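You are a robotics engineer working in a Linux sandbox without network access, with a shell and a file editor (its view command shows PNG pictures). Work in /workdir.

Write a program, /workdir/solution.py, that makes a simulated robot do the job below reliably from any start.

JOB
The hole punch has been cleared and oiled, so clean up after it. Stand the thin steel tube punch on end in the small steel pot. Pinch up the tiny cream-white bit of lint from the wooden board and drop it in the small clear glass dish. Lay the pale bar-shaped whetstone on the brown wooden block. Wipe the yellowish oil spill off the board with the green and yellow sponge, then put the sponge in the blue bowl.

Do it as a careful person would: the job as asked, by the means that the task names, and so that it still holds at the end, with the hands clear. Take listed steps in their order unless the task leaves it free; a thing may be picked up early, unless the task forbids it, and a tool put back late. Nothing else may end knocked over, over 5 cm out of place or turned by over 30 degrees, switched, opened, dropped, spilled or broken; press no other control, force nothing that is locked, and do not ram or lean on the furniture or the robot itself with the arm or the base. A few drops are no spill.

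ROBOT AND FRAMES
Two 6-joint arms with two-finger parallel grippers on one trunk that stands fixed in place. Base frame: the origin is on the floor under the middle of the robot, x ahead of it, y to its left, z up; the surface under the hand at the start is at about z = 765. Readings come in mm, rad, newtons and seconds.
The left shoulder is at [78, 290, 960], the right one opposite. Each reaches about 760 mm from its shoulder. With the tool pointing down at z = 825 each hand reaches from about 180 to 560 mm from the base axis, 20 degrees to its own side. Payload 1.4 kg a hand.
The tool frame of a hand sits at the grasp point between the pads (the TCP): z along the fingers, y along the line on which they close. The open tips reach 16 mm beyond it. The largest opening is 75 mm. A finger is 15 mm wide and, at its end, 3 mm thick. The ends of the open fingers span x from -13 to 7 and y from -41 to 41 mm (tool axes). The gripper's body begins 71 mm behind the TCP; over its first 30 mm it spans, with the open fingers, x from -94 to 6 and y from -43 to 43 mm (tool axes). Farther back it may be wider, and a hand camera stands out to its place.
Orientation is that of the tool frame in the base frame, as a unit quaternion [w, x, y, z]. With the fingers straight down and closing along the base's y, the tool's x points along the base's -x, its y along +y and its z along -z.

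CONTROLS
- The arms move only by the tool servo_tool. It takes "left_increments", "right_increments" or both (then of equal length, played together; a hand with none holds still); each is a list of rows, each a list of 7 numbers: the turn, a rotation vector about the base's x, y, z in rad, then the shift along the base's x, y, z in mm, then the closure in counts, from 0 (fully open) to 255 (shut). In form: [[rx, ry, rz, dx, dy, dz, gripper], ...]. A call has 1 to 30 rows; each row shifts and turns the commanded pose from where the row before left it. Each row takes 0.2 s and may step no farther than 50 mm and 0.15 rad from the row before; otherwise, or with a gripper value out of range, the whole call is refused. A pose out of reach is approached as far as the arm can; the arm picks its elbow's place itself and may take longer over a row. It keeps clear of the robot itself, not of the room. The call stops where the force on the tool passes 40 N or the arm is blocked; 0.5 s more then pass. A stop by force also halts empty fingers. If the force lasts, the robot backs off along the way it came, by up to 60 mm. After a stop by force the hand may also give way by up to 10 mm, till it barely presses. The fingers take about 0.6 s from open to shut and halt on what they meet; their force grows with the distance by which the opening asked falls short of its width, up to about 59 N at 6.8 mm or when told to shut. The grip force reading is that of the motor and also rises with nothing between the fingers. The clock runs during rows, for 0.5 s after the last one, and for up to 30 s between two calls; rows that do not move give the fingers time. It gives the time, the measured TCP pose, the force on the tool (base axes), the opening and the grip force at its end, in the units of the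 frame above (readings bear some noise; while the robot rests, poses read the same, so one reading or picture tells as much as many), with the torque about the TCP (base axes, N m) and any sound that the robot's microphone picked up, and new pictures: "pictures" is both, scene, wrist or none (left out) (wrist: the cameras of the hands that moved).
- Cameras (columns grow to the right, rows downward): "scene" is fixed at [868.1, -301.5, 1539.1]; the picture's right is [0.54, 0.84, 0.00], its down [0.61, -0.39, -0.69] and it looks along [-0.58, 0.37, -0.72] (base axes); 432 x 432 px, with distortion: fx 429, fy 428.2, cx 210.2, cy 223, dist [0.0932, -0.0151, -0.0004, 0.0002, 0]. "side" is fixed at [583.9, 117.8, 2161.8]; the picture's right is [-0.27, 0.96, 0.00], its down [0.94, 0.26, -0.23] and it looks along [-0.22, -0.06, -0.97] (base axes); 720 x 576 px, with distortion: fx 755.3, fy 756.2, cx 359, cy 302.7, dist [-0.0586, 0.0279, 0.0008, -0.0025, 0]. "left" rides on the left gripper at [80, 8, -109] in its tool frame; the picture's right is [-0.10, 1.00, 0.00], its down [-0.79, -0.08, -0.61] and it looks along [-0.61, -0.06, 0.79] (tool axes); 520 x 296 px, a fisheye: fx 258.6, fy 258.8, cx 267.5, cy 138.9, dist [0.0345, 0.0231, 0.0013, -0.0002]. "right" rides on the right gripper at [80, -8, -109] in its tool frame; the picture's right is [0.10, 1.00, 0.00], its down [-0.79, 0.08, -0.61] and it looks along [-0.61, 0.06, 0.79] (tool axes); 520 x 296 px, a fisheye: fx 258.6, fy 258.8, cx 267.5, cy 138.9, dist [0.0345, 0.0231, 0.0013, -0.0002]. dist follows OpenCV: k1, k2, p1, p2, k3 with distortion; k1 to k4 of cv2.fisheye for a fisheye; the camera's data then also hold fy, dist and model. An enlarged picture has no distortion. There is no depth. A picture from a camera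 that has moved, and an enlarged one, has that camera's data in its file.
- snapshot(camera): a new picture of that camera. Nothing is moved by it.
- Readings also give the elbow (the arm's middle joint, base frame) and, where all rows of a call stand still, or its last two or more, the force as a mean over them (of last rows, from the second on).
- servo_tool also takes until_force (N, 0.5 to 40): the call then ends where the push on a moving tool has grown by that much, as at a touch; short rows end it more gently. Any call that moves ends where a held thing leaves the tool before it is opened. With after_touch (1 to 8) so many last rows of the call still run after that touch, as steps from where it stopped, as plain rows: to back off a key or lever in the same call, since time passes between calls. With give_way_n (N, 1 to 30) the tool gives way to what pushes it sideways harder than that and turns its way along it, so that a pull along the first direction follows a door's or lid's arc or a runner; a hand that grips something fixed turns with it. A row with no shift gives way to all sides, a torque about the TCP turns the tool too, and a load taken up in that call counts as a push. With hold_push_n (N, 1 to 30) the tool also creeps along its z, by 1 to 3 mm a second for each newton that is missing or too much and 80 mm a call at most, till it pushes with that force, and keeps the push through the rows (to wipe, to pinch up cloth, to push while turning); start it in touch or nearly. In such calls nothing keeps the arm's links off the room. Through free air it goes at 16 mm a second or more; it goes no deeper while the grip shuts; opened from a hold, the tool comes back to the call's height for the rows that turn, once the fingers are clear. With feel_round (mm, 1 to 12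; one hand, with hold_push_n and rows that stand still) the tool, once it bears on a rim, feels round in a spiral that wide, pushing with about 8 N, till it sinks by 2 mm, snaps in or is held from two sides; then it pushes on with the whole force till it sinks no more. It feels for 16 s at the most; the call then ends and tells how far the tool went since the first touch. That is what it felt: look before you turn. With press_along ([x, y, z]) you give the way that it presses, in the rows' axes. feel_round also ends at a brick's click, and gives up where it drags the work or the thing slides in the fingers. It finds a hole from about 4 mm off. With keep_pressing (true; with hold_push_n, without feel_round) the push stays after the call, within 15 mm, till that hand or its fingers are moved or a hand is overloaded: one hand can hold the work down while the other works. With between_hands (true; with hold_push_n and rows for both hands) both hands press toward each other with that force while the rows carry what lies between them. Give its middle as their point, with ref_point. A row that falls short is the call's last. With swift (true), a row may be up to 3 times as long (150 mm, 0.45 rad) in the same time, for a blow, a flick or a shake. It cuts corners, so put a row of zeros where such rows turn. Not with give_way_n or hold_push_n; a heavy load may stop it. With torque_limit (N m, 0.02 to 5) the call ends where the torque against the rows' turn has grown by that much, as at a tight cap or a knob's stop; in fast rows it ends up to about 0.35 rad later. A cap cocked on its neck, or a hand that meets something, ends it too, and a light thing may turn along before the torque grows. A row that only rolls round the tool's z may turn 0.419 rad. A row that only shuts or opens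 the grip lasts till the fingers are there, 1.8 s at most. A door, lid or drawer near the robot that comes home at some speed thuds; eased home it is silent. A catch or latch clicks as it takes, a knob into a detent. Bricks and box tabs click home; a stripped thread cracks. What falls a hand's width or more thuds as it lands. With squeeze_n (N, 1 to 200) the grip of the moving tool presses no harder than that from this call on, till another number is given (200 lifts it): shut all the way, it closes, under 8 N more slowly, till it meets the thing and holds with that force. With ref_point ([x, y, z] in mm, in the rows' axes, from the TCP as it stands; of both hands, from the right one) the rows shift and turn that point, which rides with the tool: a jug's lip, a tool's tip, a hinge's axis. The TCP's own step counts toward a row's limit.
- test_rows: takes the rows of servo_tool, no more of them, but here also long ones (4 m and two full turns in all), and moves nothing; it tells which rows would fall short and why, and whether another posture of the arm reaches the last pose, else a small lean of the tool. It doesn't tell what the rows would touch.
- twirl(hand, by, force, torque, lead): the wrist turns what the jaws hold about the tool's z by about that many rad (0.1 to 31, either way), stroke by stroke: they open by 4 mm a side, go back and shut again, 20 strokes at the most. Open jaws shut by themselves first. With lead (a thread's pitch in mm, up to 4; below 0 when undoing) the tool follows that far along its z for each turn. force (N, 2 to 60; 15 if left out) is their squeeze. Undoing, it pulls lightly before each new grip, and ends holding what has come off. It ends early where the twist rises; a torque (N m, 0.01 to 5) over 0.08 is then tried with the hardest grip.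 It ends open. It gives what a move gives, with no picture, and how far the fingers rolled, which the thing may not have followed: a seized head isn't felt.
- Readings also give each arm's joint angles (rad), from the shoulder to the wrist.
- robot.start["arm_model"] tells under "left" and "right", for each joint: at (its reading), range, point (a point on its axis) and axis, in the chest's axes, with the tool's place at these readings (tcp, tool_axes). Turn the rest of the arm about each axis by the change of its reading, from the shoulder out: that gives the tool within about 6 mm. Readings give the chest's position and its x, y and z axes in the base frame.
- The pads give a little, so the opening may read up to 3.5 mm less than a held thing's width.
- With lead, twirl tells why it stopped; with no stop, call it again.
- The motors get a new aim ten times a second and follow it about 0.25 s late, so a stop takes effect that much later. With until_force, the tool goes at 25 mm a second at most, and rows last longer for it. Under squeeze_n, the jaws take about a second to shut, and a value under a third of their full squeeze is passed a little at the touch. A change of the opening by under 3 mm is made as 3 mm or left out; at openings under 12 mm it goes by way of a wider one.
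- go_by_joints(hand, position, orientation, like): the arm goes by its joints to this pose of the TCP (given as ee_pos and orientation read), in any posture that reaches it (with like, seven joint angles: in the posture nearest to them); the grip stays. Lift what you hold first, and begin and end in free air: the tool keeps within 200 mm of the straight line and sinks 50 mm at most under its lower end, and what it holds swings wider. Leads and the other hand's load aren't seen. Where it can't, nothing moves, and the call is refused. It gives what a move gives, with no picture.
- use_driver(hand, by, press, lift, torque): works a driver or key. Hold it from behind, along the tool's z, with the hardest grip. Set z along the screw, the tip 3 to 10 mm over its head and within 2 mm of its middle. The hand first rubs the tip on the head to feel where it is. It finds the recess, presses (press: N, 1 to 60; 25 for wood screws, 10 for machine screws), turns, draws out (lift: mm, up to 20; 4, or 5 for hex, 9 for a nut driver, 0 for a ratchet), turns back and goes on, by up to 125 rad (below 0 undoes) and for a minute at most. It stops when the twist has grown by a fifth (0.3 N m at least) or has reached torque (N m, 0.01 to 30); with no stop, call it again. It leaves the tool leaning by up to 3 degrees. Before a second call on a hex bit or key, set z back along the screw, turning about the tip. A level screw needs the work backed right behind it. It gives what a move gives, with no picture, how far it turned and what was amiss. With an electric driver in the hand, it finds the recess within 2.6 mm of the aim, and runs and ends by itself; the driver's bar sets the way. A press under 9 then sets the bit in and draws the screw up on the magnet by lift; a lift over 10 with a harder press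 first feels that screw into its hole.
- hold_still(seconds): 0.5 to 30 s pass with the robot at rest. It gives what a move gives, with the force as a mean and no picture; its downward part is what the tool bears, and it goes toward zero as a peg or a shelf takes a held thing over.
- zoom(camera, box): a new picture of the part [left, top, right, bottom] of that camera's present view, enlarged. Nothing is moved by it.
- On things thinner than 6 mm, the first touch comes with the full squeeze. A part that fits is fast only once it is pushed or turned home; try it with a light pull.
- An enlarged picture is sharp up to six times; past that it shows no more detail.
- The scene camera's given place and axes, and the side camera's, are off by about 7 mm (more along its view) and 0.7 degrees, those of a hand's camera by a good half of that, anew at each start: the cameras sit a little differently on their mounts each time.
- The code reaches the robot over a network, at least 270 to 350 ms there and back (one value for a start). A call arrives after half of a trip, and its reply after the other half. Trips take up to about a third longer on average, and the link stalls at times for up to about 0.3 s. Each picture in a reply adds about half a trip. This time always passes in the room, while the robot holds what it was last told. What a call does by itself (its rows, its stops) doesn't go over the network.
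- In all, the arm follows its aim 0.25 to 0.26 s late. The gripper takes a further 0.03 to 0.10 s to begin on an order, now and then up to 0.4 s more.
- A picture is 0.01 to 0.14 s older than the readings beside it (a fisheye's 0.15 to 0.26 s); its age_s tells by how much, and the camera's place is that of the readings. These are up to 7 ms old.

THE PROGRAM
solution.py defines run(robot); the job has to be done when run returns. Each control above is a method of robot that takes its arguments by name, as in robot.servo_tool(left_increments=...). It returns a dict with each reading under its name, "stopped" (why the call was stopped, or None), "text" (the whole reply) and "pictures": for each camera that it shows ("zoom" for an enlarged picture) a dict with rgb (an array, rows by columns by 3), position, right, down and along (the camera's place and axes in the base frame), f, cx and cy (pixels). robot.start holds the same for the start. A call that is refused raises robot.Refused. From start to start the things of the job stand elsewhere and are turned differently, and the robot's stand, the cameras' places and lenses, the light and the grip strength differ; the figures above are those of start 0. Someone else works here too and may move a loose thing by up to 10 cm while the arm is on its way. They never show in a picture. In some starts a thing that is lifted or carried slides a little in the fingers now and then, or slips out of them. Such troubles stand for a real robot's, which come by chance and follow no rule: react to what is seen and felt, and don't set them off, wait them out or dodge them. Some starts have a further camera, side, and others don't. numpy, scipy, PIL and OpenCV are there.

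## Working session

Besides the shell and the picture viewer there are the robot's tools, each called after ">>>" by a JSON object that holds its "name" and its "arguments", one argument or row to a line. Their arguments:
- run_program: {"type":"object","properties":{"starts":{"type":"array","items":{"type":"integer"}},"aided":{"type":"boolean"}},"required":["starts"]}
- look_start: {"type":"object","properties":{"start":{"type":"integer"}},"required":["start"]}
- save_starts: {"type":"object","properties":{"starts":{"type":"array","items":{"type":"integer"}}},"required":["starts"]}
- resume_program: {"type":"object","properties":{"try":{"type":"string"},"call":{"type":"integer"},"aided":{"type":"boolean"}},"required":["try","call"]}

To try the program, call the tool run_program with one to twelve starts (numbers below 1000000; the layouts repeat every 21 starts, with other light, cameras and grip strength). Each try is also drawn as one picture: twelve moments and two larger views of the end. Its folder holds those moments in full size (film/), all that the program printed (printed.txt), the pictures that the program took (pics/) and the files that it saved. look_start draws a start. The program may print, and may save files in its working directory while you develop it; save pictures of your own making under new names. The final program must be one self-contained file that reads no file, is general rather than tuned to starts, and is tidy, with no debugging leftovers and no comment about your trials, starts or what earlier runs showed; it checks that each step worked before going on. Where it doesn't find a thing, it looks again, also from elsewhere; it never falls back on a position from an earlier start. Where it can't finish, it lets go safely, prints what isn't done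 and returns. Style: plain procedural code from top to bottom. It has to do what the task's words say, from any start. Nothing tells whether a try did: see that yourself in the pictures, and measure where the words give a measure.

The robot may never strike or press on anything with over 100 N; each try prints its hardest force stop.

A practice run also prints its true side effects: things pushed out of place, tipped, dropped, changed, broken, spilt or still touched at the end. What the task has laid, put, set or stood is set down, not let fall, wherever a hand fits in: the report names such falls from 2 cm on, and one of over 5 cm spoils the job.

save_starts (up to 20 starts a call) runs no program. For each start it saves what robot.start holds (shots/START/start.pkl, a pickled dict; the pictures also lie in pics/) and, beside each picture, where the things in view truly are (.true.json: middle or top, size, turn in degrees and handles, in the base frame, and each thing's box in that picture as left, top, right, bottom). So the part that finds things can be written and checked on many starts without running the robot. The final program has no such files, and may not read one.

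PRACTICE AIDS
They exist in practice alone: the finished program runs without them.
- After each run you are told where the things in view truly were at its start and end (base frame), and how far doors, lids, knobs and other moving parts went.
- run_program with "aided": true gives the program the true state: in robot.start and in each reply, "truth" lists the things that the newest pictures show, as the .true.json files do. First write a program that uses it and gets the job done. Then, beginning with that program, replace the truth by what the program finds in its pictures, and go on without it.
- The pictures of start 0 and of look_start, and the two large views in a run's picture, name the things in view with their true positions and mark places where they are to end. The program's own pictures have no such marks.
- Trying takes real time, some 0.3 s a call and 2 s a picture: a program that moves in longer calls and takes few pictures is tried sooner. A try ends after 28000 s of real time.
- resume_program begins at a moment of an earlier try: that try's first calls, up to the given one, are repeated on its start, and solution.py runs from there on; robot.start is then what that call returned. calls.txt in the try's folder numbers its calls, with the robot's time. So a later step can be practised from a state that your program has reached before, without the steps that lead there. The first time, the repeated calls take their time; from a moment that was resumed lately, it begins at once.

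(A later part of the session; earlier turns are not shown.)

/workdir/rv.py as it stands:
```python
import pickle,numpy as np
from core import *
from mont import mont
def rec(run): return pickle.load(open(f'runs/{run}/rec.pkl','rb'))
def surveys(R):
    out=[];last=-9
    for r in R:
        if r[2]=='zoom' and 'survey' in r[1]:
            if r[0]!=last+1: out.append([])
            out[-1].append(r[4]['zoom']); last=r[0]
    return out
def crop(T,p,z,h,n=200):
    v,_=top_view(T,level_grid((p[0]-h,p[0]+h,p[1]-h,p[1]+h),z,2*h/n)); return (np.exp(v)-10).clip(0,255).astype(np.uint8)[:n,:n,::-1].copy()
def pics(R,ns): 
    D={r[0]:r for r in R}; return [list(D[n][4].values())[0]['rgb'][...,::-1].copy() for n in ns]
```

>>> {"name": "run_program", "arguments": {
  "starts": [632100,649132,666164,683196,700228,717261,734303,751336,768368,785397,802423,819451]
}}

```text
start 632100: the program ran to its end; ended at 324 s after 153 calls; force stops 0; side effects: none; picture: runs/065_start632100/film.png
truly, at the start (base frame, mm): fine hole punch middle [268.0, -240.0, 768.0], turned 64.0 degrees; tool pot middle [512.0, -213.0, 790.0], turned -179.0 degrees; glass dish middle [400.0, 13.0, 774.0], turned -90.0 degrees; whetstone middle [499.0, 130.0, 788.0], turned 0.0 degrees; burnishing block middle [466.0, -103.0, 776.0], turned 20.0 degrees; sponge middle [289.0, 298.0, 781.0]; water bowl middle [460.0, 305.0, 793.0], turned -153.0 degrees; looped strap middle [509.0, -283.0, 773.0], its own corners [[160.0, -205.0, 763.0], [385.0, -581.0, 791.0], [666.0, -328.0, 765.0], [667.0, -163.0, 766.0]], 96% lying open; cobbler's hammer middle [401.0, -398.0, 778.0], turned 46.0 degrees; steel rule middle [484.0, 448.0, 762.0], turned 14.0 degrees; lighter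 middle [620.0, 300.0, 770.0], turned -90.0 degrees; leather scrap middle [640.0, 210.0, 766.0], turned -90.0 degrees; oily skewer middle [620.0, -50.0, 766.0], turned -90.0 degrees
truly, at the end (base frame, mm): fine hole punch middle [524.0, -212.0, 808.0], turned 29.0 degrees; tool pot middle [512.0, -213.0, 790.0], turned -179.0 degrees; bit of lint middle [401.0, 12.0, 773.0], turned -82.0 degrees; glass dish middle [400.0, 13.0, 774.0], turned -90.0 degrees; whetstone middle [466.0, -102.0, 809.0], turned -26.0 degrees; burnishing block middle [466.0, -103.0, 776.0], turned 20.0 degrees; sponge middle [460.0, 305.0, 802.0]; water bowl middle [460.0, 305.0, 793.0], turned -153.0 degrees; stitched belt middle [315.0, -470.0, 775.0], its own corners [[294.0, 16.0, 766.0], [250.0, -966.0, 770.0], [366.0, -743.0, 779.0], [329.0, -316.0, 766.0]], 100% lying open; belt blank middle [388.0, -565.0, 734.0], its own corners [[811.0, -564.0, 771.0], [173.0, -566.0, 758.0], [176.0, -485.0, 464.0], [812.0, -582.0, 772.0]], 100% lying open; belt blank middle [394.0, -557.0, 728.0], its own corners [[747.0, -530.0, 768.0], [147.0, -535.0, 436.0], [166.0, -583.0, 751.0], [836.0, -554.0, 770.0]], 100% lying open; belt blank middle [374.0, -607.0, 721.0], its own corners [[800.0, -584.0, 773.0], [140.0, -567.0, 418.0], [145.0, -618.0, 715.0], [370.0, -631.0, 779.0]], 100% lying open; belt blank middle [406.0, -559.0, 737.0], its own corners [[819.0, -537.0, 766.0], [195.0, -509.0, 505.0], [195.0, -527.0, 502.0], [579.0, -574.0, 767.0]], 100% lying open; belt blank middle [399.0, -584.0, 731.0], its own corners [[825.0, -572.0, 770.0], [176.0, -478.0, 482.0], [169.0, -577.0, 671.0], [708.0, -606.0, 767.0]], 100% lying open; belt blank middle [398.0, -621.0, 730.0], its own corners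 [[815.0, -594.0, 772.0], [132.0, -584.0, 436.0], [130.0, -634.0, 670.0], [300.0, -658.0, 782.0]], 100% lying open; belt blank middle [395.0, -591.0, 724.0], its own corners [[848.0, -605.0, 771.0], [160.0, -516.0, 409.0], [153.0, -532.0, 406.0], [487.0, -618.0, 779.0]], 100% lying open
truly, parts that move: spark wheel turns from 0 (shut) to 360 (open) degrees: -0 at the start, -0 to -0 on the way, -0 at the end; gas lever slides from 0 (shut) to 3 (open) mm: -0 at the start, -0 to -0 on the way, -0 at the end
All done.

start 649132: the program ran to its end; ended at 305 s after 143 calls; force stops 0; side effects: none; picture: runs/065_start649132/film.png
truly, at the start (base frame, mm): fine hole punch middle [318.0, -190.0, 768.0], turned 64.0 degrees; tool pot middle [548.0, -146.0, 793.0], turned 143.0 degrees; glass dish middle [450.0, 63.0, 774.0], turned -90.0 degrees; whetstone middle [549.0, 180.0, 788.0], turned 0.0 degrees; burnishing block middle [610.0, 2.0, 776.0], turned 80.0 degrees; sponge middle [316.0, 381.0, 781.0]; water bowl middle [498.0, 316.0, 793.0], turned -7.0 degrees; cobbler's hammer middle [451.0, -348.0, 778.0], turned 46.0 degrees; looped strap middle [557.0, -236.0, 773.0], its own corners [[205.0, -161.0, 762.0], [435.0, -531.0, 791.0], [718.0, -282.0, 765.0], [710.0, -125.0, 766.0]], 93% lying open; steel rule middle [534.0, 498.0, 762.0], turned 14.0 degrees; stitched belt middle [365.0, -420.0, 775.0], its own corners [[344.0, 66.0, 766.0], [300.0, -916.0, 770.0], [416.0, -693.0, 779.0], [379.0, -266.0, 766.0]], 100% lying open; lighter middle [670.0, 350.0, 770.0], turned -90.0 degrees; leather scrap middle [690.0, 260.0, 766.0], turned -90.0 degrees
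truly, at the end (base frame, mm): fine hole punch middle [568.0, -151.0, 809.0], turned -22.0 degrees; tool pot middle [550.0, -145.0, 793.0], turned 145.0 degrees; bit of lint middle [455.0, 62.0, 773.0], turned -76.0 degrees; glass dish middle [450.0, 63.0, 774.0], turned -90.0 degrees; whetstone middle [611.0, 2.0, 809.0], turned -31.0 degrees; burnishing block middle [610.0, 2.0, 776.0], turned 80.0 degrees; sponge middle [498.0, 315.0, 801.0]; water bowl middle [498.0, 316.0, 793.0], turned -7.0 degrees; stitched belt middle [365.0, -420.0, 775.0], its own corners [[344.0, 66.0, 766.0], [300.0, -916.0, 770.0], [416.0, -693.0, 779.0], [379.0, -266.0, 766.0]], 100% lying open; belt blank middle [401.0, -598.0, 716.0], its own corners [[669.0, -448.0, 785.0], [174.0, -558.0, 366.0], [582.0, -668.0, 777.0], [650.0, -658.0, 778.0]], 99% lying open; belt blank middle [424.0, -557.0, 721.0], its own corners [[850.0, -534.0, 773.0], [190.0, -517.0, 418.0], [195.0, -568.0, 715.0], [420.0, -581.0, 779.0]], 100% lying open; belt blank middle [438.0, -515.0, 734.0], its own corners [[861.0, -514.0, 771.0], [223.0, -516.0, 758.0], [226.0, -435.0, 464.0], [862.0, -532.0, 772.0]], 100% lying open; belt blank middle [444.0, -507.0, 728.0], its own corners [[797.0, -480.0, 768.0], [197.0, -485.0, 436.0], [216.0, -533.0, 751.0], [886.0, -504.0, 770.0]], 100% lying open; belt blank middle [448.0, -571.0, 730.0], its own corners [[865.0, -544.0, 772.0], [182.0, -534.0, 436.0], [180.0, -584.0, 670.0], [350.0, -608.0, 782.0]], 100% lying open; belt blank middle [437.0, -572.0, 720.0], its own corners [[870.0, -575.0, 769.0], [216.0, -452.0, 442.0], [295.0, -613.0, 772.0], [751.0, -607.0, 767.0]], 100% lying open; belt blank middle [450.0, -534.0, 731.0], its own corners [[876.0, -522.0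, 770.0], [226.0, -428.0, 482.0], [219.0, -527.0, 671.0], [758.0, -556.0, 767.0]], 100% lying open
truly, parts that move: gas lever slides from 0 (shut) to 3 (open) mm: -0 at the start, -0 to -0 on the way, -0 at the end; spark wheel turns from 0 (shut) to 360 (open) degrees: -0 at the start, -0 to -0 on the way, -0 at the end
All done.

start 666164: the program ran to its end; ended at 313 s after 146 calls; force stops 0; side effects: none; picture: runs/065_start666164/film.png
truly, at the start (base frame, mm): fine hole punch middle [368.0, -290.0, 768.0], turned 64.0 degrees; tool pot middle [592.0, -272.0, 790.0], turned 12.0 degrees; glass dish middle [500.0, -37.0, 774.0], turned -90.0 degrees; whetstone middle [599.0, 80.0, 788.0], turned 0.0 degrees; burnishing block middle [628.0, -141.0, 776.0], turned -16.0 degrees; sponge middle [360.0, 273.0, 781.0]; water bowl middle [544.0, 213.0, 793.0], turned -83.0 degrees; stitched belt middle [415.0, -520.0, 775.0], its own corners [[394.0, -34.0, 766.0], [350.0, -1016.0, 770.0], [466.0, -793.0, 779.0], [429.0, -366.0, 766.0]], 100% lying open; cobbler's hammer middle [501.0, -448.0, 778.0], turned 46.0 degrees; belt blank middle [488.0, -615.0, 734.0], its own corners [[911.0, -614.0, 771.0], [273.0, -616.0, 758.0], [276.0, -535.0, 464.0], [912.0, -632.0, 772.0]], 100% lying open; belt blank middle [494.0, -607.0, 728.0], its own corners [[847.0, -580.0, 768.0], [247.0, -585.0, 436.0], [266.0, -633.0, 751.0], [936.0, -604.0, 770.0]], 100% lying open; belt blank middle [509.0, -572.0, 726.0], its own corners [[627.0, -539.0, 781.0], [461.0, -604.0, 797.0], [289.0, -529.0, 424.0], [961.0, -578.0, 764.0]], 100% lying open; belt blank middle [506.0, -609.0, 737.0], its own corners [[919.0, -587.0, 766.0], [295.0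, -559.0, 505.0], [295.0, -577.0, 502.0], [679.0, -624.0, 767.0]], 100% lying open; belt blank middle [500.0, -612.0, 722.0], its own corners [[941.0, -607.0, 768.0], [284.0, -499.0, 433.0], [284.0, -516.0, 427.0], [942.0, -624.0, 762.0]], 100% lying open; belt blank middle [499.0, -634.0, 731.0], its own corners [[925.0, -622.0, 770.0], [276.0, -528.0, 482.0], [269.0, -627.0, 671.0], [808.0, -656.0, 767.0]], 100% lying open; belt blank middle [474.0, -657.0, 721.0], its own corners [[900.0, -634.0, 773.0], [240.0, -617.0, 418.0], [245.0, -668.0, 715.0], [470.0, -681.0, 779.0]], 100% lying open
truly, at the end (base frame, mm): fine hole punch middle [609.0, -269.0, 807.0], turned 1.0 degrees; tool pot middle [592.0, -272.0, 790.0], turned 12.0 degrees; bit of lint middle [502.0, -34.0, 773.0], turned -83.0 degrees; glass dish middle [500.0, -37.0, 774.0], turned -89.0 degrees; whetstone middle [623.0, -136.0, 809.0], turned -10.0 degrees; burnishing block middle [628.0, -141.0, 776.0], turned -16.0 degrees; sponge middle [545.0, 213.0, 800.0]; water bowl middle [544.0, 213.0, 793.0], turned -83.0 degrees; stitched belt middle [415.0, -520.0, 775.0], its own corners [[394.0, -34.0, 766.0], [350.0, -1016.0, 770.0], [466.0, -793.0, 779.0], [429.0, -366.0, 766.0]], 100% lying open; belt blank middle [488.0, -615.0, 734.0], its own corners [[911.0, -614.0, 771.0], [273.0, -616.0, 758.0], [276.0, -535.0, 464.0], [912.0, -632.0, 772.0]], 100% lying open; belt blank middle [494.0, -607.0, 728.0], its own corners [[847.0, -580.0, 768.0], [247.0, -585.0, 436.0], [266.0, -633.0, 751.0], [936.0, -604.0, 770.0]], 100% lying open; belt blank middle [474.0, -657.0, 721.0], its own corners [[900.0, -634.0, 773.0], [240.0, -617.0, 418.0], [245.0, -668.0, 715.0], [470.0, -681.0, 779.0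]], 100% lying open; belt blank middle [451.0, -698.0, 716.0], its own corners [[718.0, -548.0, 785.0], [224.0, -658.0, 366.0], [632.0, -768.0, 777.0], [700.0, -758.0, 778.0]], 99% lying open; belt blank middle [499.0, -634.0, 731.0], its own corners [[925.0, -622.0, 770.0], [276.0, -528.0, 482.0], [269.0, -627.0, 671.0], [808.0, -656.0, 767.0]], 100% lying open; belt blank middle [495.0, -641.0, 724.0], its own corners [[948.0, -655.0, 771.0], [260.0, -566.0, 409.0], [253.0, -582.0, 406.0], [587.0, -668.0, 779.0]], 100% lying open; belt blank middle [506.0, -609.0, 737.0], its own corners [[919.0, -587.0, 766.0], [295.0, -559.0, 505.0], [295.0, -577.0, 502.0], [679.0, -624.0, 767.0]], 100% lying open
truly, parts that move: spark wheel turns from 0 (shut) to 360 (open) degrees: -0 at the start, -0 to -0 on the way, -0 at the end; gas lever slides from 0 (shut) to 3 (open) mm: -0 at the start, -0 to -0 on the way, -0 at the end
All done.

start 683196: the program ran to its end; ended at 324 s after 143 calls; force stops 0; side effects: none; picture: runs/065_start683196/film.png
truly, at the start (base frame, mm): fine hole punch middle [318.0, -190.0, 768.0], turned 64.0 degrees; tool pot middle [461.0, -94.0, 790.0], turned -163.0 degrees; glass dish middle [450.0, 63.0, 774.0], turned -90.0 degrees; whetstone middle [549.0, 180.0, 788.0], turned 0.0 degrees; burnishing block middle [598.0, -47.0, 776.0], turned -161.0 degrees; sponge middle [366.0, 390.0, 781.0]; water bowl middle [546.0, 365.0, 793.0], turned -111.0 degrees; cobbler's hammer middle [451.0, -348.0, 778.0], turned 46.0 degrees; looped strap middle [559.0, -233.0, 773.0], its own corners [[210.0, -155.0, 763.0], [435.0, -531.0, 791.0], [716.0, -278.0, 765.0], [717.0, -113.0, 766.0]], 96% lying open
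truly, at the end (base frame, mm): fine hole punch middle [477.0, -86.0, 808.0], turned 30.0 degrees; tool pot middle [461.0, -94.0, 790.0], turned -163.0 degrees; glass dish middle [450.0, 63.0, 774.0], turned -90.0 degrees; whetstone middle [598.0, -44.0, 809.0], turned -35.0 degrees; burnishing block middle [598.0, -47.0, 776.0], turned -161.0 degrees; sponge middle [546.0, 364.0, 801.0]; water bowl middle [546.0, 365.0, 793.0], turned -111.0 degrees; stitched belt middle [365.0, -420.0, 775.0], its own corners [[344.0, 66.0, 766.0], [300.0, -916.0, 770.0], [416.0, -693.0, 779.0], [379.0, -266.0, 766.0]], 100% lying open; belt blank middle [401.0, -598.0, 716.0], its own corners [[669.0, -448.0, 785.0], [174.0, -558.0, 366.0], [582.0, -668.0, 777.0], [650.0, -658.0, 778.0]], 99% lying open; belt blank middle [424.0, -557.0, 721.0], its own corners [[850.0, -534.0, 773.0], [190.0, -517.0, 418.0], [195.0, -568.0, 715.0], [420.0, -581.0, 779.0]], 100% lying open; belt blank middle [438.0, -515.0, 734.0], its own corners [[861.0, -514.0, 771.0], [223.0, -516.0, 758.0], [226.0, -435.0, 464.0], [862.0, -532.0, 772.0]], 100% lying open; belt blank middle [448.0, -571.0, 730.0], its own corners [[865.0, -544.0, 772.0], [182.0, -534.0, 436.0], [180.0, -584.0, 670.0], [350.0, -608.0, 782.0]], 100% lying open; belt blank middle [444.0, -507.0, 728.0], its own corners [[797.0, -480.0, 768.0], [197.0, -485.0, 436.0], [216.0, -533.0, 751.0], [886.0, -504.0, 770.0]], 100% lying open; belt blank middle [437.0, -572.0, 720.0], its own corners [[870.0, -575.0, 769.0], [216.0, -452.0, 442.0], [295.0, -613.0, 772.0], [751.0, -607.0, 767.0]], 100% lying open; belt blank middle [435.0, -598.0, 721.0], its own corners [[861.0, -589.0, 770.0], [194.0, -517.0, 441.0], [193.0, -534.0, 436.0],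 [775.0, -630.0, 766.0]], 100% lying open; belt blank middle [450.0, -534.0, 731.0], its own corners [[876.0, -522.0, 770.0], [226.0, -428.0, 482.0], [219.0, -527.0, 671.0], [758.0, -556.0, 767.0]], 100% lying open
truly, parts that move: gas lever slides from 0 (shut) to 3 (open) mm: -0 at the start, -0 to -0 on the way, -0 at the end; spark wheel turns from 0 (shut) to 360 (open) degrees: -0 at the start, -0 to -0 on the way, -0 at the end
All done.

start 700228: the program ran to its end; ended at 324 s after 143 calls; force stops 0; side effects: none; picture: runs/065_start700228/film.png
truly, at the start (base frame, mm): fine hole punch middle [368.0, -240.0, 768.0], turned 64.0 degrees; tool pot middle [636.0, -212.0, 790.0], turned -137.0 degrees; glass dish middle [500.0, 13.0, 774.0], turned -90.0 degrees; whetstone middle [599.0, 130.0, 788.0], turned 0.0 degrees; burnishing block middle [666.0, -61.0, 776.0], turned -104.0 degrees; sponge middle [403.0, 272.0, 781.0]; water bowl middle [601.0, 286.0, 793.0], turned -26.0 degrees
truly, at the end (base frame, mm): fine hole punch middle [653.0, -209.0, 807.0], turned 5.0 degrees; tool pot middle [636.0, -212.0, 790.0], turned -137.0 degrees; bit of lint middle [507.0, 10.0, 773.0], turned -79.0 degrees; glass dish middle [500.0, 13.0, 774.0], turned -90.0 degrees; whetstone middle [660.0, -54.0, 809.0], turned -42.0 degrees; burnishing block middle [666.0, -61.0, 776.0], turned -104.0 degrees; sponge middle [602.0, 286.0, 801.0]; water bowl middle [601.0, 286.0, 793.0], turned -26.0 degrees; stitched belt middle [415.0, -470.0, 775.0], its own corners [[394.0, 16.0, 766.0], [350.0, -966.0, 770.0], [466.0, -743.0, 779.0], [429.0, -316.0, 766.0]], 100% lying open; belt blank middle [488.0, -565.0, 734.0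], its own corners [[911.0, -564.0, 771.0], [273.0, -566.0, 758.0], [276.0, -485.0, 464.0], [912.0, -582.0, 772.0]], 100% lying open; belt blank middle [474.0, -607.0, 721.0], its own corners [[900.0, -584.0, 773.0], [240.0, -567.0, 418.0], [245.0, -618.0, 715.0], [470.0, -631.0, 779.0]], 100% lying open; belt blank middle [494.0, -557.0, 728.0], its own corners [[847.0, -530.0, 768.0], [247.0, -535.0, 436.0], [266.0, -583.0, 751.0], [936.0, -554.0, 770.0]], 100% lying open; belt blank middle [451.0, -648.0, 716.0], its own corners [[719.0, -498.0, 785.0], [224.0, -608.0, 366.0], [632.0, -718.0, 777.0], [700.0, -708.0, 778.0]], 99% lying open; belt blank middle [498.0, -621.0, 730.0], its own corners [[915.0, -594.0, 772.0], [232.0, -584.0, 436.0], [230.0, -634.0, 670.0], [400.0, -658.0, 782.0]], 100% lying open; belt blank middle [499.0, -584.0, 731.0], its own corners [[925.0, -572.0, 770.0], [276.0, -478.0, 482.0], [269.0, -577.0, 671.0], [808.0, -606.0, 767.0]], 100% lying open; belt blank middle [495.0, -591.0, 724.0], its own corners [[948.0, -605.0, 771.0], [260.0, -516.0, 409.0], [253.0, -532.0, 406.0], [587.0, -618.0, 779.0]], 100% lying open
truly, parts that move: spark wheel turns from 0 (shut) to 360 (open) degrees: -0 at the start, -0 to -0 on the way, -0 at the end; gas lever slides from 0 (shut) to 3 (open) mm: -0 at the start, -0 to -0 on the way, -0 at the end
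All done.

start 717261: the program ran to its end; ended at 310 s after 142 calls; force stops 0; side effects: none; picture: runs/065_start717261/film.png
truly, at the start (base frame, mm): fine hole punch middle [268.0, -190.0, 768.0], turned 64.0 degrees; tool pot middle [417.0, -98.0, 790.0], turned 160.0 degrees; glass dish middle [400.0, 63.0, 774.0], turned -90.0 degrees; whetstone middle [499.0, 180.0, 788.0], turned 0.0 degrees; burnishing block middle [547.0, -2.0, 776.0], turned 88.0 degrees; sponge middle [319.0, 374.0, 781.0]; water bowl middle [515.0, 328.0, 793.0], turned 92.0 degrees; looped strap middle [509.0, -233.0, 773.0], its own corners [[160.0, -155.0, 763.0], [385.0, -531.0, 791.0], [666.0, -277.0, 765.0], [667.0, -113.0, 766.0]], 96% lying open; cobbler's hammer middle [401.0, -348.0, 778.0], turned 47.0 degrees; steel rule middle [484.0, 498.0, 762.0], turned 14.0 degrees; lighter middle [620.0, 350.0, 770.0], turned -90.0 degrees; leather scrap middle [640.0, 260.0, 766.0], turned -90.0 degrees; oily skewer middle [620.0, 0.0, 766.0], turned -90.0 degrees; scrap of card middle [583.0, 484.0, 760.0], its own corners [[519.0, 491.0, 760.0], [524.0, 458.0, 760.0], [648.0, 477.0, 760.0], [642.0, 510.0, 760.0]], 100% lying open
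truly, at the end (base frame, mm): fine hole punch middle [432.0, -88.0, 807.0], turned 35.0 degrees; tool pot middle [417.0, -98.0, 790.0], turned 160.0 degrees; bit of lint middle [403.0, 60.0, 773.0], turned -76.0 degrees; glass dish middle [400.0, 63.0, 774.0], turned -90.0 degrees; whetstone middle [545.0, -2.0, 809.0], turned -33.0 degrees; burnishing block middle [547.0, -2.0, 776.0], turned 88.0 degrees; sponge middle [515.0, 326.0, 799.0]; water bowl middle [515.0, 328.0, 793.0], turned 92.0 degrees; stitched belt middle [315.0, -420.0, 775.0], its own corners [[294.0, 66.0, 766.0], [250.0, -916.0, 770.0], [366.0, -693.0, 779.0], [330.0, -266.0, 766.0]], 100% lying open; belt blank middle [388.0, -515.0, 734.0], its own corners [[811.0, -513.0, 771.0], [173.0, -516.0, 758.0], [176.0, -435.0, 464.0], [812.0, -531.0, 772.0]], 100% lying open; belt blank middle [374.0, -557.0, 721.0], its own corners [[800.0, -534.0, 773.0], [140.0, -517.0, 418.0], [145.0, -568.0, 715.0], [370.0, -581.0, 779.0]], 100% lying open; belt blank middle [394.0, -507.0, 728.0], its own corners [[748.0, -480.0, 768.0], [147.0, -485.0, 436.0], [166.0, -533.0, 751.0], [837.0, -504.0, 770.0]], 100% lying open; belt blank middle [398.0, -571.0, 730.0], its own corners [[815.0, -544.0, 772.0], [132.0, -534.0, 436.0], [130.0, -584.0, 670.0], [300.0, -608.0, 782.0]], 100% lying open; belt blank middle [351.0, -598.0, 716.0], its own corners [[619.0, -448.0, 785.0], [124.0, -558.0, 366.0], [532.0, -668.0, 777.0], [600.0, -657.0, 778.0]], 99% lying open; belt blank middle [400.0, -534.0, 731.0], its own corners [[826.0, -522.0, 770.0], [176.0, -428.0, 482.0], [169.0, -527.0, 671.0], [708.0, -556.0, 767.0]], 100% lying open; belt blank middle [406.0, -509.0, 737.0], its own corners [[819.0, -487.0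, 766.0], [195.0, -459.0, 505.0], [195.0, -477.0, 502.0], [579.0, -524.0, 767.0]], 100% lying open
truly, parts that move: spark wheel turns from 0 (shut) to 360 (open) degrees: -0 at the start, -0 to -0 on the way, -0 at the end; gas lever slides from 0 (shut) to 3 (open) mm: -0 at the start, -0 to -0 on the way, -0 at the end
All done.

start 734303: the program ran to its end; ended at 1022 s after 463 calls; force stops 0; side effects: none; picture: runs/065_start734303/film.png
truly, at the start (base frame, mm): fine hole punch middle [368.0, -190.0, 768.0], turned 64.0 degrees; tool pot middle [527.0, -173.0, 790.0], turned -16.0 degrees; glass dish middle [500.0, 63.0, 774.0], turned -90.0 degrees; whetstone middle [599.0, 180.0, 788.0], turned 0.0 degrees; burnishing block middle [638.0, 6.0, 776.0], turned -32.0 degrees; sponge middle [414.0, 359.0, 781.0]; water bowl middle [569.0, 344.0, 793.0], turned -21.0 degrees
truly, at the end (base frame, mm): fine hole punch middle [544.0, -169.0, 807.0], turned 20.0 degrees; tool pot middle [527.0, -173.0, 790.0], turned -15.0 degrees; glass dish middle [500.0, 63.0, 774.0], turned -90.0 degrees; whetstone middle [634.0, 3.0, 809.0], turned -28.0 degrees; burnishing block middle [638.0, 6.0, 776.0], turned -32.0 degrees; sponge middle [570.0, 344.0, 800.0]; water bowl middle [569.0, 344.0, 793.0], turned -21.0 degrees; stitched belt middle [415.0, -420.0, 775.0], its own corners [[394.0, 66.0, 766.0], [350.0, -916.0, 770.0], [466.0, -693.0, 779.0], [430.0, -266.0, 766.0]], 100% lying open; belt blank middle [451.0, -598.0, 716.0], its own corners [[719.0, -448.0, 785.0], [224.0, -558.0, 366.0], [632.0, -668.0, 777.0], [700.0, -657.0, 778.0]], 99% lying open; belt blank middle [474.0, -557.0, 721.0], its own corners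 [[900.0, -534.0, 773.0], [240.0, -517.0, 418.0], [245.0, -568.0, 715.0], [470.0, -581.0, 779.0]], 100% lying open; belt blank middle [488.0, -515.0, 734.0], its own corners [[911.0, -513.0, 771.0], [273.0, -516.0, 758.0], [276.0, -435.0, 464.0], [912.0, -531.0, 772.0]], 100% lying open; belt blank middle [494.0, -507.0, 728.0], its own corners [[848.0, -480.0, 768.0], [247.0, -485.0, 436.0], [266.0, -533.0, 751.0], [937.0, -504.0, 770.0]], 100% lying open; belt blank middle [498.0, -571.0, 730.0], its own corners [[915.0, -544.0, 772.0], [232.0, -534.0, 436.0], [230.0, -584.0, 670.0], [400.0, -608.0, 782.0]], 100% lying open; belt blank middle [487.0, -572.0, 720.0], its own corners [[920.0, -574.0, 769.0], [266.0, -452.0, 442.0], [345.0, -613.0, 772.0], [801.0, -607.0, 767.0]], 100% lying open; belt blank middle [485.0, -598.0, 721.0], its own corners [[911.0, -589.0, 770.0], [244.0, -517.0, 441.0], [243.0, -534.0, 436.0], [826.0, -630.0, 766.0]], 100% lying open; belt blank middle [495.0, -541.0, 724.0], its own corners [[949.0, -555.0, 771.0], [260.0, -466.0, 409.0], [253.0, -482.0, 406.0], [587.0, -568.0, 779.0]], 100% lying open
truly, parts that move: gas lever slides from 0 (shut) to 3 (open) mm: -0 at the start, -0 to -0 on the way, -0 at the end; spark wheel turns from 0 (shut) to 360 (open) degrees: -0 at the start, -0 to -0 on the way, -0 at the end
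Setback with the lint: the lint is not between the fingers
Setback with the lint: the lint is nowhere to be seen
Setback with the lint: the lint is nowhere to be seen
Setback with the lint: the lint is nowhere to be seen
Setback with the lint: the lint is nowhere to be seen
Setback with the lint: the lint is nowhere to be seen
Setback with the lint: the lint is nowhere to be seen
Setback with the lint: the lint is nowhere to be seen
Not done: the lint is not at the dish

start 751336: the program ran to its end; ended at 311 s after 145 calls; force stops 0; side effects: none; picture: runs/065_start751336/film.png
truly, at the start (base frame, mm): fine hole punch middle [318.0, -290.0, 768.0], turned 64.0 degrees; tool pot middle [526.0, -244.0, 792.0], turned 32.0 degrees; glass dish middle [450.0, -37.0, 774.0], turned -90.0 degrees; whetstone middle [549.0, 80.0, 788.0], turned 0.0 degrees; burnishing block middle [566.0, -90.0, 776.0], turned 152.0 degrees; sponge middle [309.0, 284.0, 781.0]; water bowl middle [537.0, 247.0, 793.0], turned 153.0 degrees; looped strap middle [559.0, -333.0, 773.0], its own corners [[210.0, -255.0, 763.0], [435.0, -631.0, 791.0], [716.0, -377.0, 765.0], [717.0, -213.0, 766.0]], 97% lying open; cobbler's hammer middle [451.0, -448.0, 778.0], turned 46.0 degrees; steel rule middle [534.0, 398.0, 762.0], turned 14.0 degrees; oily skewer middle [670.0, -100.0, 766.0], turned -90.0 degrees
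truly, at the end (base frame, mm): fine hole punch middle [544.0, -248.0, 809.0], turned -26.0 degrees; tool pot middle [526.0, -244.0, 792.0], turned 32.0 degrees; bit of lint middle [452.0, -38.0, 773.0], turned -86.0 degrees; glass dish middle [450.0, -37.0, 774.0], turned -90.0 degrees; whetstone middle [566.0, -85.0, 809.0], turned 9.0 degrees; burnishing block middle [566.0, -90.0, 776.0], turned 152.0 degrees; sponge middle [537.0, 246.0, 800.0]; water bowl middle [537.0, 247.0, 793.0], turned 153.0 degrees; stitched belt middle [365.0, -520.0, 775.0], its own corners [[344.0, -34.0, 766.0], [300.0, -1016.0, 770.0], [416.0, -793.0, 779.0], [379.0, -366.0, 766.0]], 100% lying open; brown paper middle [370.0, 751.0, 769.0], its own corners [[298.0, 810.0, 774.0], [338.0, 676.0, 780.0], [428.0, 687.0, 785.0], [413.0, 835.0, 774.0]], 100% lying open; belt blank middle [438.0, -615.0, 734.0], its own corners [[861.0, -614.0, 771.0], [223.0, -616.0, 758.0], [226.0, -535.0, 464.0], [862.0, -632.0, 772.0]], 100% lying open; belt blank middle [444.0, -607.0, 728.0], its own corners [[797.0, -580.0, 768.0], [197.0, -585.0, 436.0], [216.0, -633.0, 751.0], [886.0, -604.0, 770.0]], 100% lying open; cobbler's hammer middle [451.0, -448.0, 778.0], turned 46.0 degrees; belt blank middle [459.0, -572.0, 726.0], its own corners [[577.0, -539.0, 781.0], [411.0, -604.0, 797.0], [239.0, -529.0, 424.0], [911.0, -578.0, 764.0]], 100% lying open; belt blank middle [424.0, -657.0, 721.0], its own corners [[850.0, -634.0, 773.0], [190.0, -617.0, 418.0], [195.0, -668.0, 715.0], [420.0, -681.0, 779.0]], 100% lying open; belt blank middle [456.0, -609.0, 737.0], its own corners [[869.0, -587.0, 766.0], [245.0, -559.0, 505.0], [245.0, -577.0, 502.0], [629.0, -624.0, 767.0]], 100% lying open
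truly, parts that move: spark wheel turns from 0 (shut) to 360 (open) degrees: -0 at the start, -0 to -0 on the way, -0 at the end; gas lever slides from 0 (shut) to 3 (open) mm: -0 at the start, -0 to -0 on the way, -0 at the end
All done.

start 768368: the program ran to its end; ended at 310 s after 142 calls; force stops 0; side effects: none; picture: runs/065_start768368/film.png
truly, at the start (base frame, mm): fine hole punch middle [318.0, -190.0, 768.0], turned 64.0 degrees; tool pot middle [561.0, -149.0, 794.0], turned -24.0 degrees; glass dish middle [450.0, 63.0, 774.0], turned -90.0 degrees; whetstone middle [549.0, 180.0, 788.0], turned 0.0 degrees; burnishing block middle [597.0, -6.0, 776.0], turned 9.0 degrees; sponge middle [380.0, 343.0, 781.0]; water bowl middle [547.0, 305.0, 793.0], turned 4.0 degrees; cobbler's hammer middle [451.0, -348.0, 778.0], turned 46.0 degrees; looped strap middle [558.0, -238.0, 774.0], its own corners [[207.0, -161.0, 762.0], [435.0, -531.0, 791.0], [717.0, -281.0, 765.0], [713.0, -127.0, 765.0]], 92% lying open; steel rule middle [534.0, 498.0, 762.0], turned 14.0 degrees; lighter middle [670.0, 350.0, 770.0], turned -90.0 degrees
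truly, at the end (base frame, mm): fine hole punch middle [579.0, -154.0, 809.0], turned 2.0 degrees; tool pot middle [562.0, -149.0, 793.0], turned -23.0 degrees; bit of lint middle [456.0, 63.0, 773.0], turned -55.0 degrees; glass dish middle [450.0, 63.0, 774.0], turned -90.0 degrees; whetstone middle [596.0, -4.0, 809.0], turned -32.0 degrees; burnishing block middle [597.0, -6.0, 776.0], turned 9.0 degrees; sponge middle [548.0, 305.0, 800.0]; water bowl middle [547.0, 305.0, 793.0], turned 4.0 degrees; stitched belt middle [365.0, -420.0, 775.0], its own corners [[344.0, 66.0, 766.0], [300.0, -916.0, 770.0], [416.0, -693.0, 779.0], [379.0, -266.0, 766.0]], 100% lying open; belt blank middle [401.0, -598.0, 716.0], its own corners [[669.0, -448.0, 785.0], [174.0, -558.0, 366.0], [582.0, -668.0, 777.0], [650.0, -658.0, 778.0]], 99% lying open; belt blank middle [424.0, -557.0, 721.0], its own corners [[850.0, -534.0, 773.0], [190.0, -517.0, 418.0], [195.0, -568.0, 715.0], [420.0, -581.0, 779.0]], 100% lying open; belt blank middle [438.0, -515.0, 734.0], its own corners [[861.0, -514.0, 771.0], [223.0, -516.0, 758.0], [226.0, -435.0, 464.0], [862.0, -532.0, 772.0]], 100% lying open; belt blank middle [444.0, -507.0, 728.0], its own corners [[797.0, -480.0, 768.0], [197.0, -485.0, 436.0], [216.0, -533.0, 751.0], [886.0, -504.0, 770.0]], 100% lying open; belt blank middle [448.0, -571.0, 730.0], its own corners [[865.0, -544.0, 772.0], [182.0, -534.0, 436.0], [180.0, -584.0, 670.0], [350.0, -608.0, 782.0]], 100% lying open; belt blank middle [437.0, -572.0, 720.0], its own corners [[870.0, -575.0, 769.0], [216.0, -452.0, 442.0], [295.0, -613.0, 772.0], [751.0, -607.0, 767.0]], 100% lying open; belt blank middle [450.0, -534.0, 731.0], its own corners [[876.0, -522.0,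 770.0], [226.0, -428.0, 482.0], [219.0, -527.0, 671.0], [758.0, -556.0, 767.0]], 100% lying open
truly, parts that move: gas lever slides from 0 (shut) to 3 (open) mm: -0 at the start, -0 to -0 on the way, -0 at the end; spark wheel turns from 0 (shut) to 360 (open) degrees: -0 at the start, -0 to -0 on the way, -0 at the end
All done.

start 785397: the program ran to its end; ended at 351 s after 170 calls; force stops 0; side effects: none; picture: runs/065_start785397/film.png
truly, at the start (base frame, mm): fine hole punch middle [368.0, -240.0, 768.0], turned 64.0 degrees; tool pot middle [511.0, -217.0, 790.0], turned -17.0 degrees; glass dish middle [500.0, 13.0, 774.0], turned -90.0 degrees; whetstone middle [599.0, 130.0, 788.0], turned 0.0 degrees; burnishing block middle [636.0, -95.0, 776.0], turned -9.0 degrees; sponge middle [326.0, 261.0, 781.0]; water bowl middle [570.0, 236.0, 793.0], turned -178.0 degrees
truly, at the end (base frame, mm): fine hole punch middle [530.0, -211.0, 808.0], turned 8.0 degrees; tool pot middle [512.0, -217.0, 790.0], turned -17.0 degrees; bit of lint middle [504.0, 18.0, 773.0], turned -70.0 degrees; glass dish middle [500.0, 13.0, 774.0], turned -90.0 degrees; whetstone middle [631.0, -94.0, 809.0], turned -36.0 degrees; burnishing block middle [636.0, -95.0, 776.0], turned -9.0 degrees; sponge middle [573.0, 234.0, 798.0]; water bowl middle [570.0, 236.0, 793.0], turned -178.0 degrees; stitched belt middle [415.0, -470.0, 775.0], its own corners [[394.0, 16.0, 766.0], [350.0, -966.0, 770.0], [466.0, -743.0, 779.0], [429.0, -316.0, 766.0]], 100% lying open; belt blank middle [451.0, -648.0, 716.0], its own corners [[719.0, -498.0, 785.0], [224.0, -608.0, 366.0], [632.0, -718.0, 777.0], [700.0, -708.0, 778.0]], 99%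 lying open; belt blank middle [488.0, -565.0, 734.0], its own corners [[911.0, -564.0, 771.0], [273.0, -566.0, 758.0], [276.0, -485.0, 464.0], [912.0, -582.0, 772.0]], 100% lying open; belt blank middle [474.0, -607.0, 721.0], its own corners [[900.0, -584.0, 773.0], [240.0, -567.0, 418.0], [245.0, -618.0, 715.0], [470.0, -631.0, 779.0]], 100% lying open; belt blank middle [494.0, -557.0, 728.0], its own corners [[847.0, -530.0, 768.0], [247.0, -535.0, 436.0], [266.0, -583.0, 751.0], [936.0, -554.0, 770.0]], 100% lying open; belt blank middle [498.0, -621.0, 730.0], its own corners [[915.0, -594.0, 772.0], [232.0, -584.0, 436.0], [230.0, -634.0, 670.0], [400.0, -658.0, 782.0]], 100% lying open; belt blank middle [495.0, -591.0, 724.0], its own corners [[948.0, -605.0, 771.0], [260.0, -516.0, 409.0], [253.0, -532.0, 406.0], [587.0, -618.0, 779.0]], 100% lying open; belt blank middle [487.0, -622.0, 720.0], its own corners [[920.0, -625.0, 769.0], [266.0, -502.0, 442.0], [345.0, -663.0, 772.0], [801.0, -657.0, 767.0]], 100% lying open
truly, parts that move: spark wheel turns from 0 (shut) to 360 (open) degrees: -0 at the start, -0 to -0 on the way, -0 at the end; gas lever slides from 0 (shut) to 3 (open) mm: -0 at the start, -0 to -0 on the way, -0 at the end
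All done.

start 802423: the program ran to its end; ended at 310 s after 147 calls; force stops 0; side effects: none; picture: runs/065_start802423/film.png
truly, at the start (base frame, mm): fine hole punch middle [368.0, -190.0, 768.0], turned 64.0 degrees; tool pot middle [635.0, -185.0, 790.0], turned 13.0 degrees; glass dish middle [500.0, 63.0, 774.0], turned -90.0 degrees; whetstone middle [599.0, 180.0, 788.0], turned 0.0 degrees; burnishing block middle [601.0, -35.0, 776.0], turned -105.0 degrees; sponge middle [350.0, 361.0, 781.0]; water bowl middle [603.0, 348.0, 793.0], turned 19.0 degrees; cobbler's hammer middle [501.0, -348.0, 778.0], turned 46.0 degrees; looped strap middle [609.0, -233.0, 773.0], its own corners [[260.0, -155.0, 763.0], [485.0, -531.0, 791.0], [766.0, -278.0, 765.0], [767.0, -113.0, 766.0]], 96% lying open
truly, at the end (base frame, mm): fine hole punch middle [652.0, -181.0, 807.0], turned 9.0 degrees; tool pot middle [635.0, -185.0, 790.0], turned 13.0 degrees; glass dish middle [500.0, 63.0, 774.0], turned -90.0 degrees; whetstone middle [598.0, -29.0, 809.0], turned -6.0 degrees; burnishing block middle [601.0, -35.0, 776.0], turned -105.0 degrees; sponge middle [605.0, 348.0, 797.0]; water bowl middle [603.0, 348.0, 793.0], turned 19.0 degrees; stitched belt middle [415.0, -420.0, 775.0], its own corners [[394.0, 66.0, 766.0], [350.0, -916.0, 770.0], [466.0, -693.0, 779.0], [429.0, -266.0, 766.0]], 100% lying open; belt blank middle [451.0, -598.0, 716.0], its own corners [[719.0, -448.0, 785.0], [224.0, -558.0, 366.0], [632.0, -668.0, 777.0], [700.0, -658.0, 778.0]], 99% lying open; belt blank middle [474.0, -557.0, 721.0], its own corners [[900.0, -534.0, 773.0], [240.0, -517.0, 418.0], [245.0, -568.0, 715.0], [470.0, -581.0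, 779.0]], 100% lying open; belt blank middle [488.0, -515.0, 734.0], its own corners [[911.0, -514.0, 771.0], [273.0, -516.0, 758.0], [276.0, -435.0, 464.0], [912.0, -532.0, 772.0]], 100% lying open; belt blank middle [498.0, -571.0, 730.0], its own corners [[915.0, -544.0, 772.0], [232.0, -534.0, 436.0], [230.0, -584.0, 670.0], [400.0, -608.0, 782.0]], 100% lying open; belt blank middle [494.0, -507.0, 728.0], its own corners [[847.0, -480.0, 768.0], [247.0, -485.0, 436.0], [266.0, -533.0, 751.0], [936.0, -504.0, 770.0]], 100% lying open; belt blank middle [487.0, -572.0, 720.0], its own corners [[920.0, -575.0, 769.0], [266.0, -452.0, 442.0], [345.0, -613.0, 772.0], [801.0, -607.0, 767.0]], 100% lying open; belt blank middle [485.0, -598.0, 721.0], its own corners [[911.0, -589.0, 770.0], [244.0, -517.0, 441.0], [243.0, -534.0, 436.0], [825.0, -630.0, 766.0]], 100% lying open; belt blank middle [495.0, -541.0, 724.0], its own corners [[948.0, -555.0, 771.0], [260.0, -466.0, 409.0], [253.0, -482.0, 406.0], [587.0, -568.0, 779.0]], 100% lying open
truly, parts that move: spark wheel turns from 0 (shut) to 360 (open) degrees: -0 at the start, -0 to -0 on the way, -0 at the end; gas lever slides from 0 (shut) to 3 (open) mm: -0 at the start, -0 to -0 on the way, -0 at the end
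All done.

start 819451: the program ran to its end; ended at 337 s after 179 calls; force stops 0; side effects: none; picture: runs/065_start819451/film.png
truly, at the start (base frame, mm): fine hole punch middle [368.0, -290.0, 768.0], turned 64.0 degrees; tool pot middle [516.0, -263.0, 791.0], turned -150.0 degrees; glass dish middle [500.0, -37.0, 774.0], turned -90.0 degrees; whetstone middle [599.0, 80.0, 788.0], turned 0.0 degrees; burnishing block middle [632.0, -100.0, 776.0], turned 20.0 degrees; sponge middle [429.0, 243.0, 781.0]; water bowl middle [601.0, 203.0, 793.0], turned 174.0 degrees; cobbler's hammer middle [501.0, -448.0, 778.0], turned 46.0 degrees; looped strap middle [609.0, -333.0, 773.0], its own corners [[260.0, -255.0, 763.0], [485.0, -631.0, 791.0], [766.0, -378.0, 765.0], [767.0, -213.0, 766.0]], 96% lying open
truly, at the end (base frame, mm): fine hole punch middle [517.0, -278.0, 806.0], turned -118.0 degrees; tool pot middle [519.0, -262.0, 791.0], turned -149.0 degrees; bit of lint middle [506.0, -41.0, 773.0], turned -80.0 degrees; glass dish middle [500.0, -37.0, 774.0], turned -90.0 degrees; whetstone middle [626.0, -98.0, 809.0], turned 19.0 degrees; burnishing block middle [632.0, -100.0, 776.0], turned 20.0 degrees; sponge middle [603.0, 203.0, 798.0]; water bowl middle [601.0, 203.0, 793.0], turned 174.0 degrees; stitched belt middle [415.0, -520.0, 775.0], its own corners [[394.0, -34.0, 766.0], [350.0, -1016.0, 770.0], [466.0, -793.0, 779.0], [429.0, -366.0, 766.0]], 100% lying open; belt blank middle [488.0, -615.0, 734.0], its own corners [[911.0, -614.0, 771.0], [273.0, -616.0, 758.0], [276.0, -535.0, 464.0], [912.0, -632.0, 772.0]], 100% lying open; belt blank middle [494.0, -607.0, 728.0], its own corners [[847.0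, -580.0, 768.0], [247.0, -585.0, 436.0], [266.0, -633.0, 751.0], [936.0, -604.0, 770.0]], 100% lying open; belt blank middle [474.0, -657.0, 721.0], its own corners [[900.0, -634.0, 773.0], [240.0, -617.0, 418.0], [245.0, -668.0, 715.0], [470.0, -681.0, 779.0]], 100% lying open; belt blank middle [451.0, -698.0, 716.0], its own corners [[718.0, -548.0, 785.0], [224.0, -658.0, 366.0], [632.0, -768.0, 777.0], [700.0, -758.0, 778.0]], 99% lying open; belt blank middle [509.0, -572.0, 726.0], its own corners [[627.0, -539.0, 781.0], [461.0, -604.0, 797.0], [289.0, -529.0, 424.0], [961.0, -578.0, 764.0]], 100% lying open; belt blank middle [499.0, -634.0, 731.0], its own corners [[925.0, -622.0, 770.0], [276.0, -528.0, 482.0], [269.0, -627.0, 671.0], [808.0, -656.0, 767.0]], 100% lying open; belt blank middle [506.0, -609.0, 737.0], its own corners [[919.0, -587.0, 766.0], [295.0, -559.0, 505.0], [295.0, -577.0, 502.0], [679.0, -624.0, 767.0]], 100% lying open
truly, parts that move: spark wheel turns from 0 (shut) to 360 (open) degrees: -0 at the start, -0 to -0 on the way, -0 at the end; gas lever slides from 0 (shut) to 3 (open) mm: -0 at the start, -0 to -0 on the way, -0 at the end
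All done.
```

```bash
cd /workdir; export OMP_NUM_THREADS=1 OPENBLAS_NUM_THREADS=1; (python fin2.py $(ls runs | grep '^065'); cp v/a.png v/f1.png) ; sed -n 30,85p runs/065_start734303/calls.txt | awk '{printf "%s %s %s; ", $1,$2,$4}'; ls runs/065_start734303/pics | grep png | head -60 | tr '\n' ' '; ls runs/065_start734303 runs/065_start734303/film
```

```text
30 86.9 servo_tool; 31 89.3 servo_tool; 32 90.9 servo_tool; 33 93.3 servo_tool; 34 97.1 servo_tool; 35 97.4 zoom; 36 97.8 zoom; 37 98.3 zoom; 38 98.7 zoom; 39 99.1 zoom; 40 99.6 zoom; 41 111.4 servo_tool; 42 113.7 hold_still; 43 114.0 snapshot; 44 117.0 servo_tool; 45 119.3 hold_still; 46 119.5 snapshot; 47 122.5 servo_tool; 48 123.5 servo_tool; 49 124.9 servo_tool; 50 125.9 servo_tool; 51 127.5 servo_tool; 52 129.1 servo_tool; 53 131.0 servo_tool; 54 132.4 servo_tool; 55 134.4 servo_tool; 56 136.8 servo_tool; 57 140.7 servo_tool; 58 140.9 zoom; 59 141.4 zoom; 60 141.8 zoom; 61 142.2 zoom; 62 142.7 zoom; 63 143.1 zoom; 64 157.0 servo_tool; 65 159.2 hold_still; 66 159.5 snapshot; 67 163.7 servo_tool; 68 166.0 hold_still; 69 166.3 snapshot; 70 171.4 servo_tool; 71 173.7 hold_still; 72 174.0 snapshot; 73 179.0 servo_tool; 74 181.2 hold_still; 75 181.5 snapshot; 76 187.2 servo_tool; 77 189.5 hold_still; 78 189.8 snapshot; 79 194.1 servo_tool; 80 196.4 hold_still; 81 196.7 snapshot; 82 201.9 servo_tool; 83 203.9 servo_tool; 84 206.2 hold_still; 85 206.5 snapshot; 000_left.png 000_right.png 000_scene.png 000_side.png 004_zoom.png 005_zoom.png 006_zoom.png 007_zoom.png 008_zoom.png 009_zoom.png 013_right.png 017_right.png 030_right.png 031_zoom.png 036_right.png 044_zoom.png 045_zoom.png 046_zoom.png 047_zoom.png 049_zoom.png 050_zoom.png 054_left.png 058_left.png 072_zoom.png 073_zoom.png 074_zoom.png 076_zoom.png 077_zoom.png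 078_zoom.png 082_left.png 086_left.png 089_left.png 093_left.png 097_left.png 100_left.png 105_right.png 109_right.png 112_right.png 116_right.png 119_right.png 123_right.png 126_zoom.png 127_zoom.png 128_zoom.png 129_zoom.png 130_zoom.png 131_zoom.png 135_left.png 138_left.png 142_left.png 145_left.png 149_left.png 152_left.png 157_right.png 160_right.png 163_right.png 167_right.png 170_right.png 174_right.png 177_zoom.png runs/065_start734303:
calls.txt
film
film.png
pics
printed.txt
solution.py

runs/065_start734303/film:
00_0s.png
01_59s.png
02_99s.png
03_134s.png
04_179s.png
05_258s.png
06_320s.png
07_448s.png
08_562s.png
09_698s.png
10_956s.png
11_1022s.png
```

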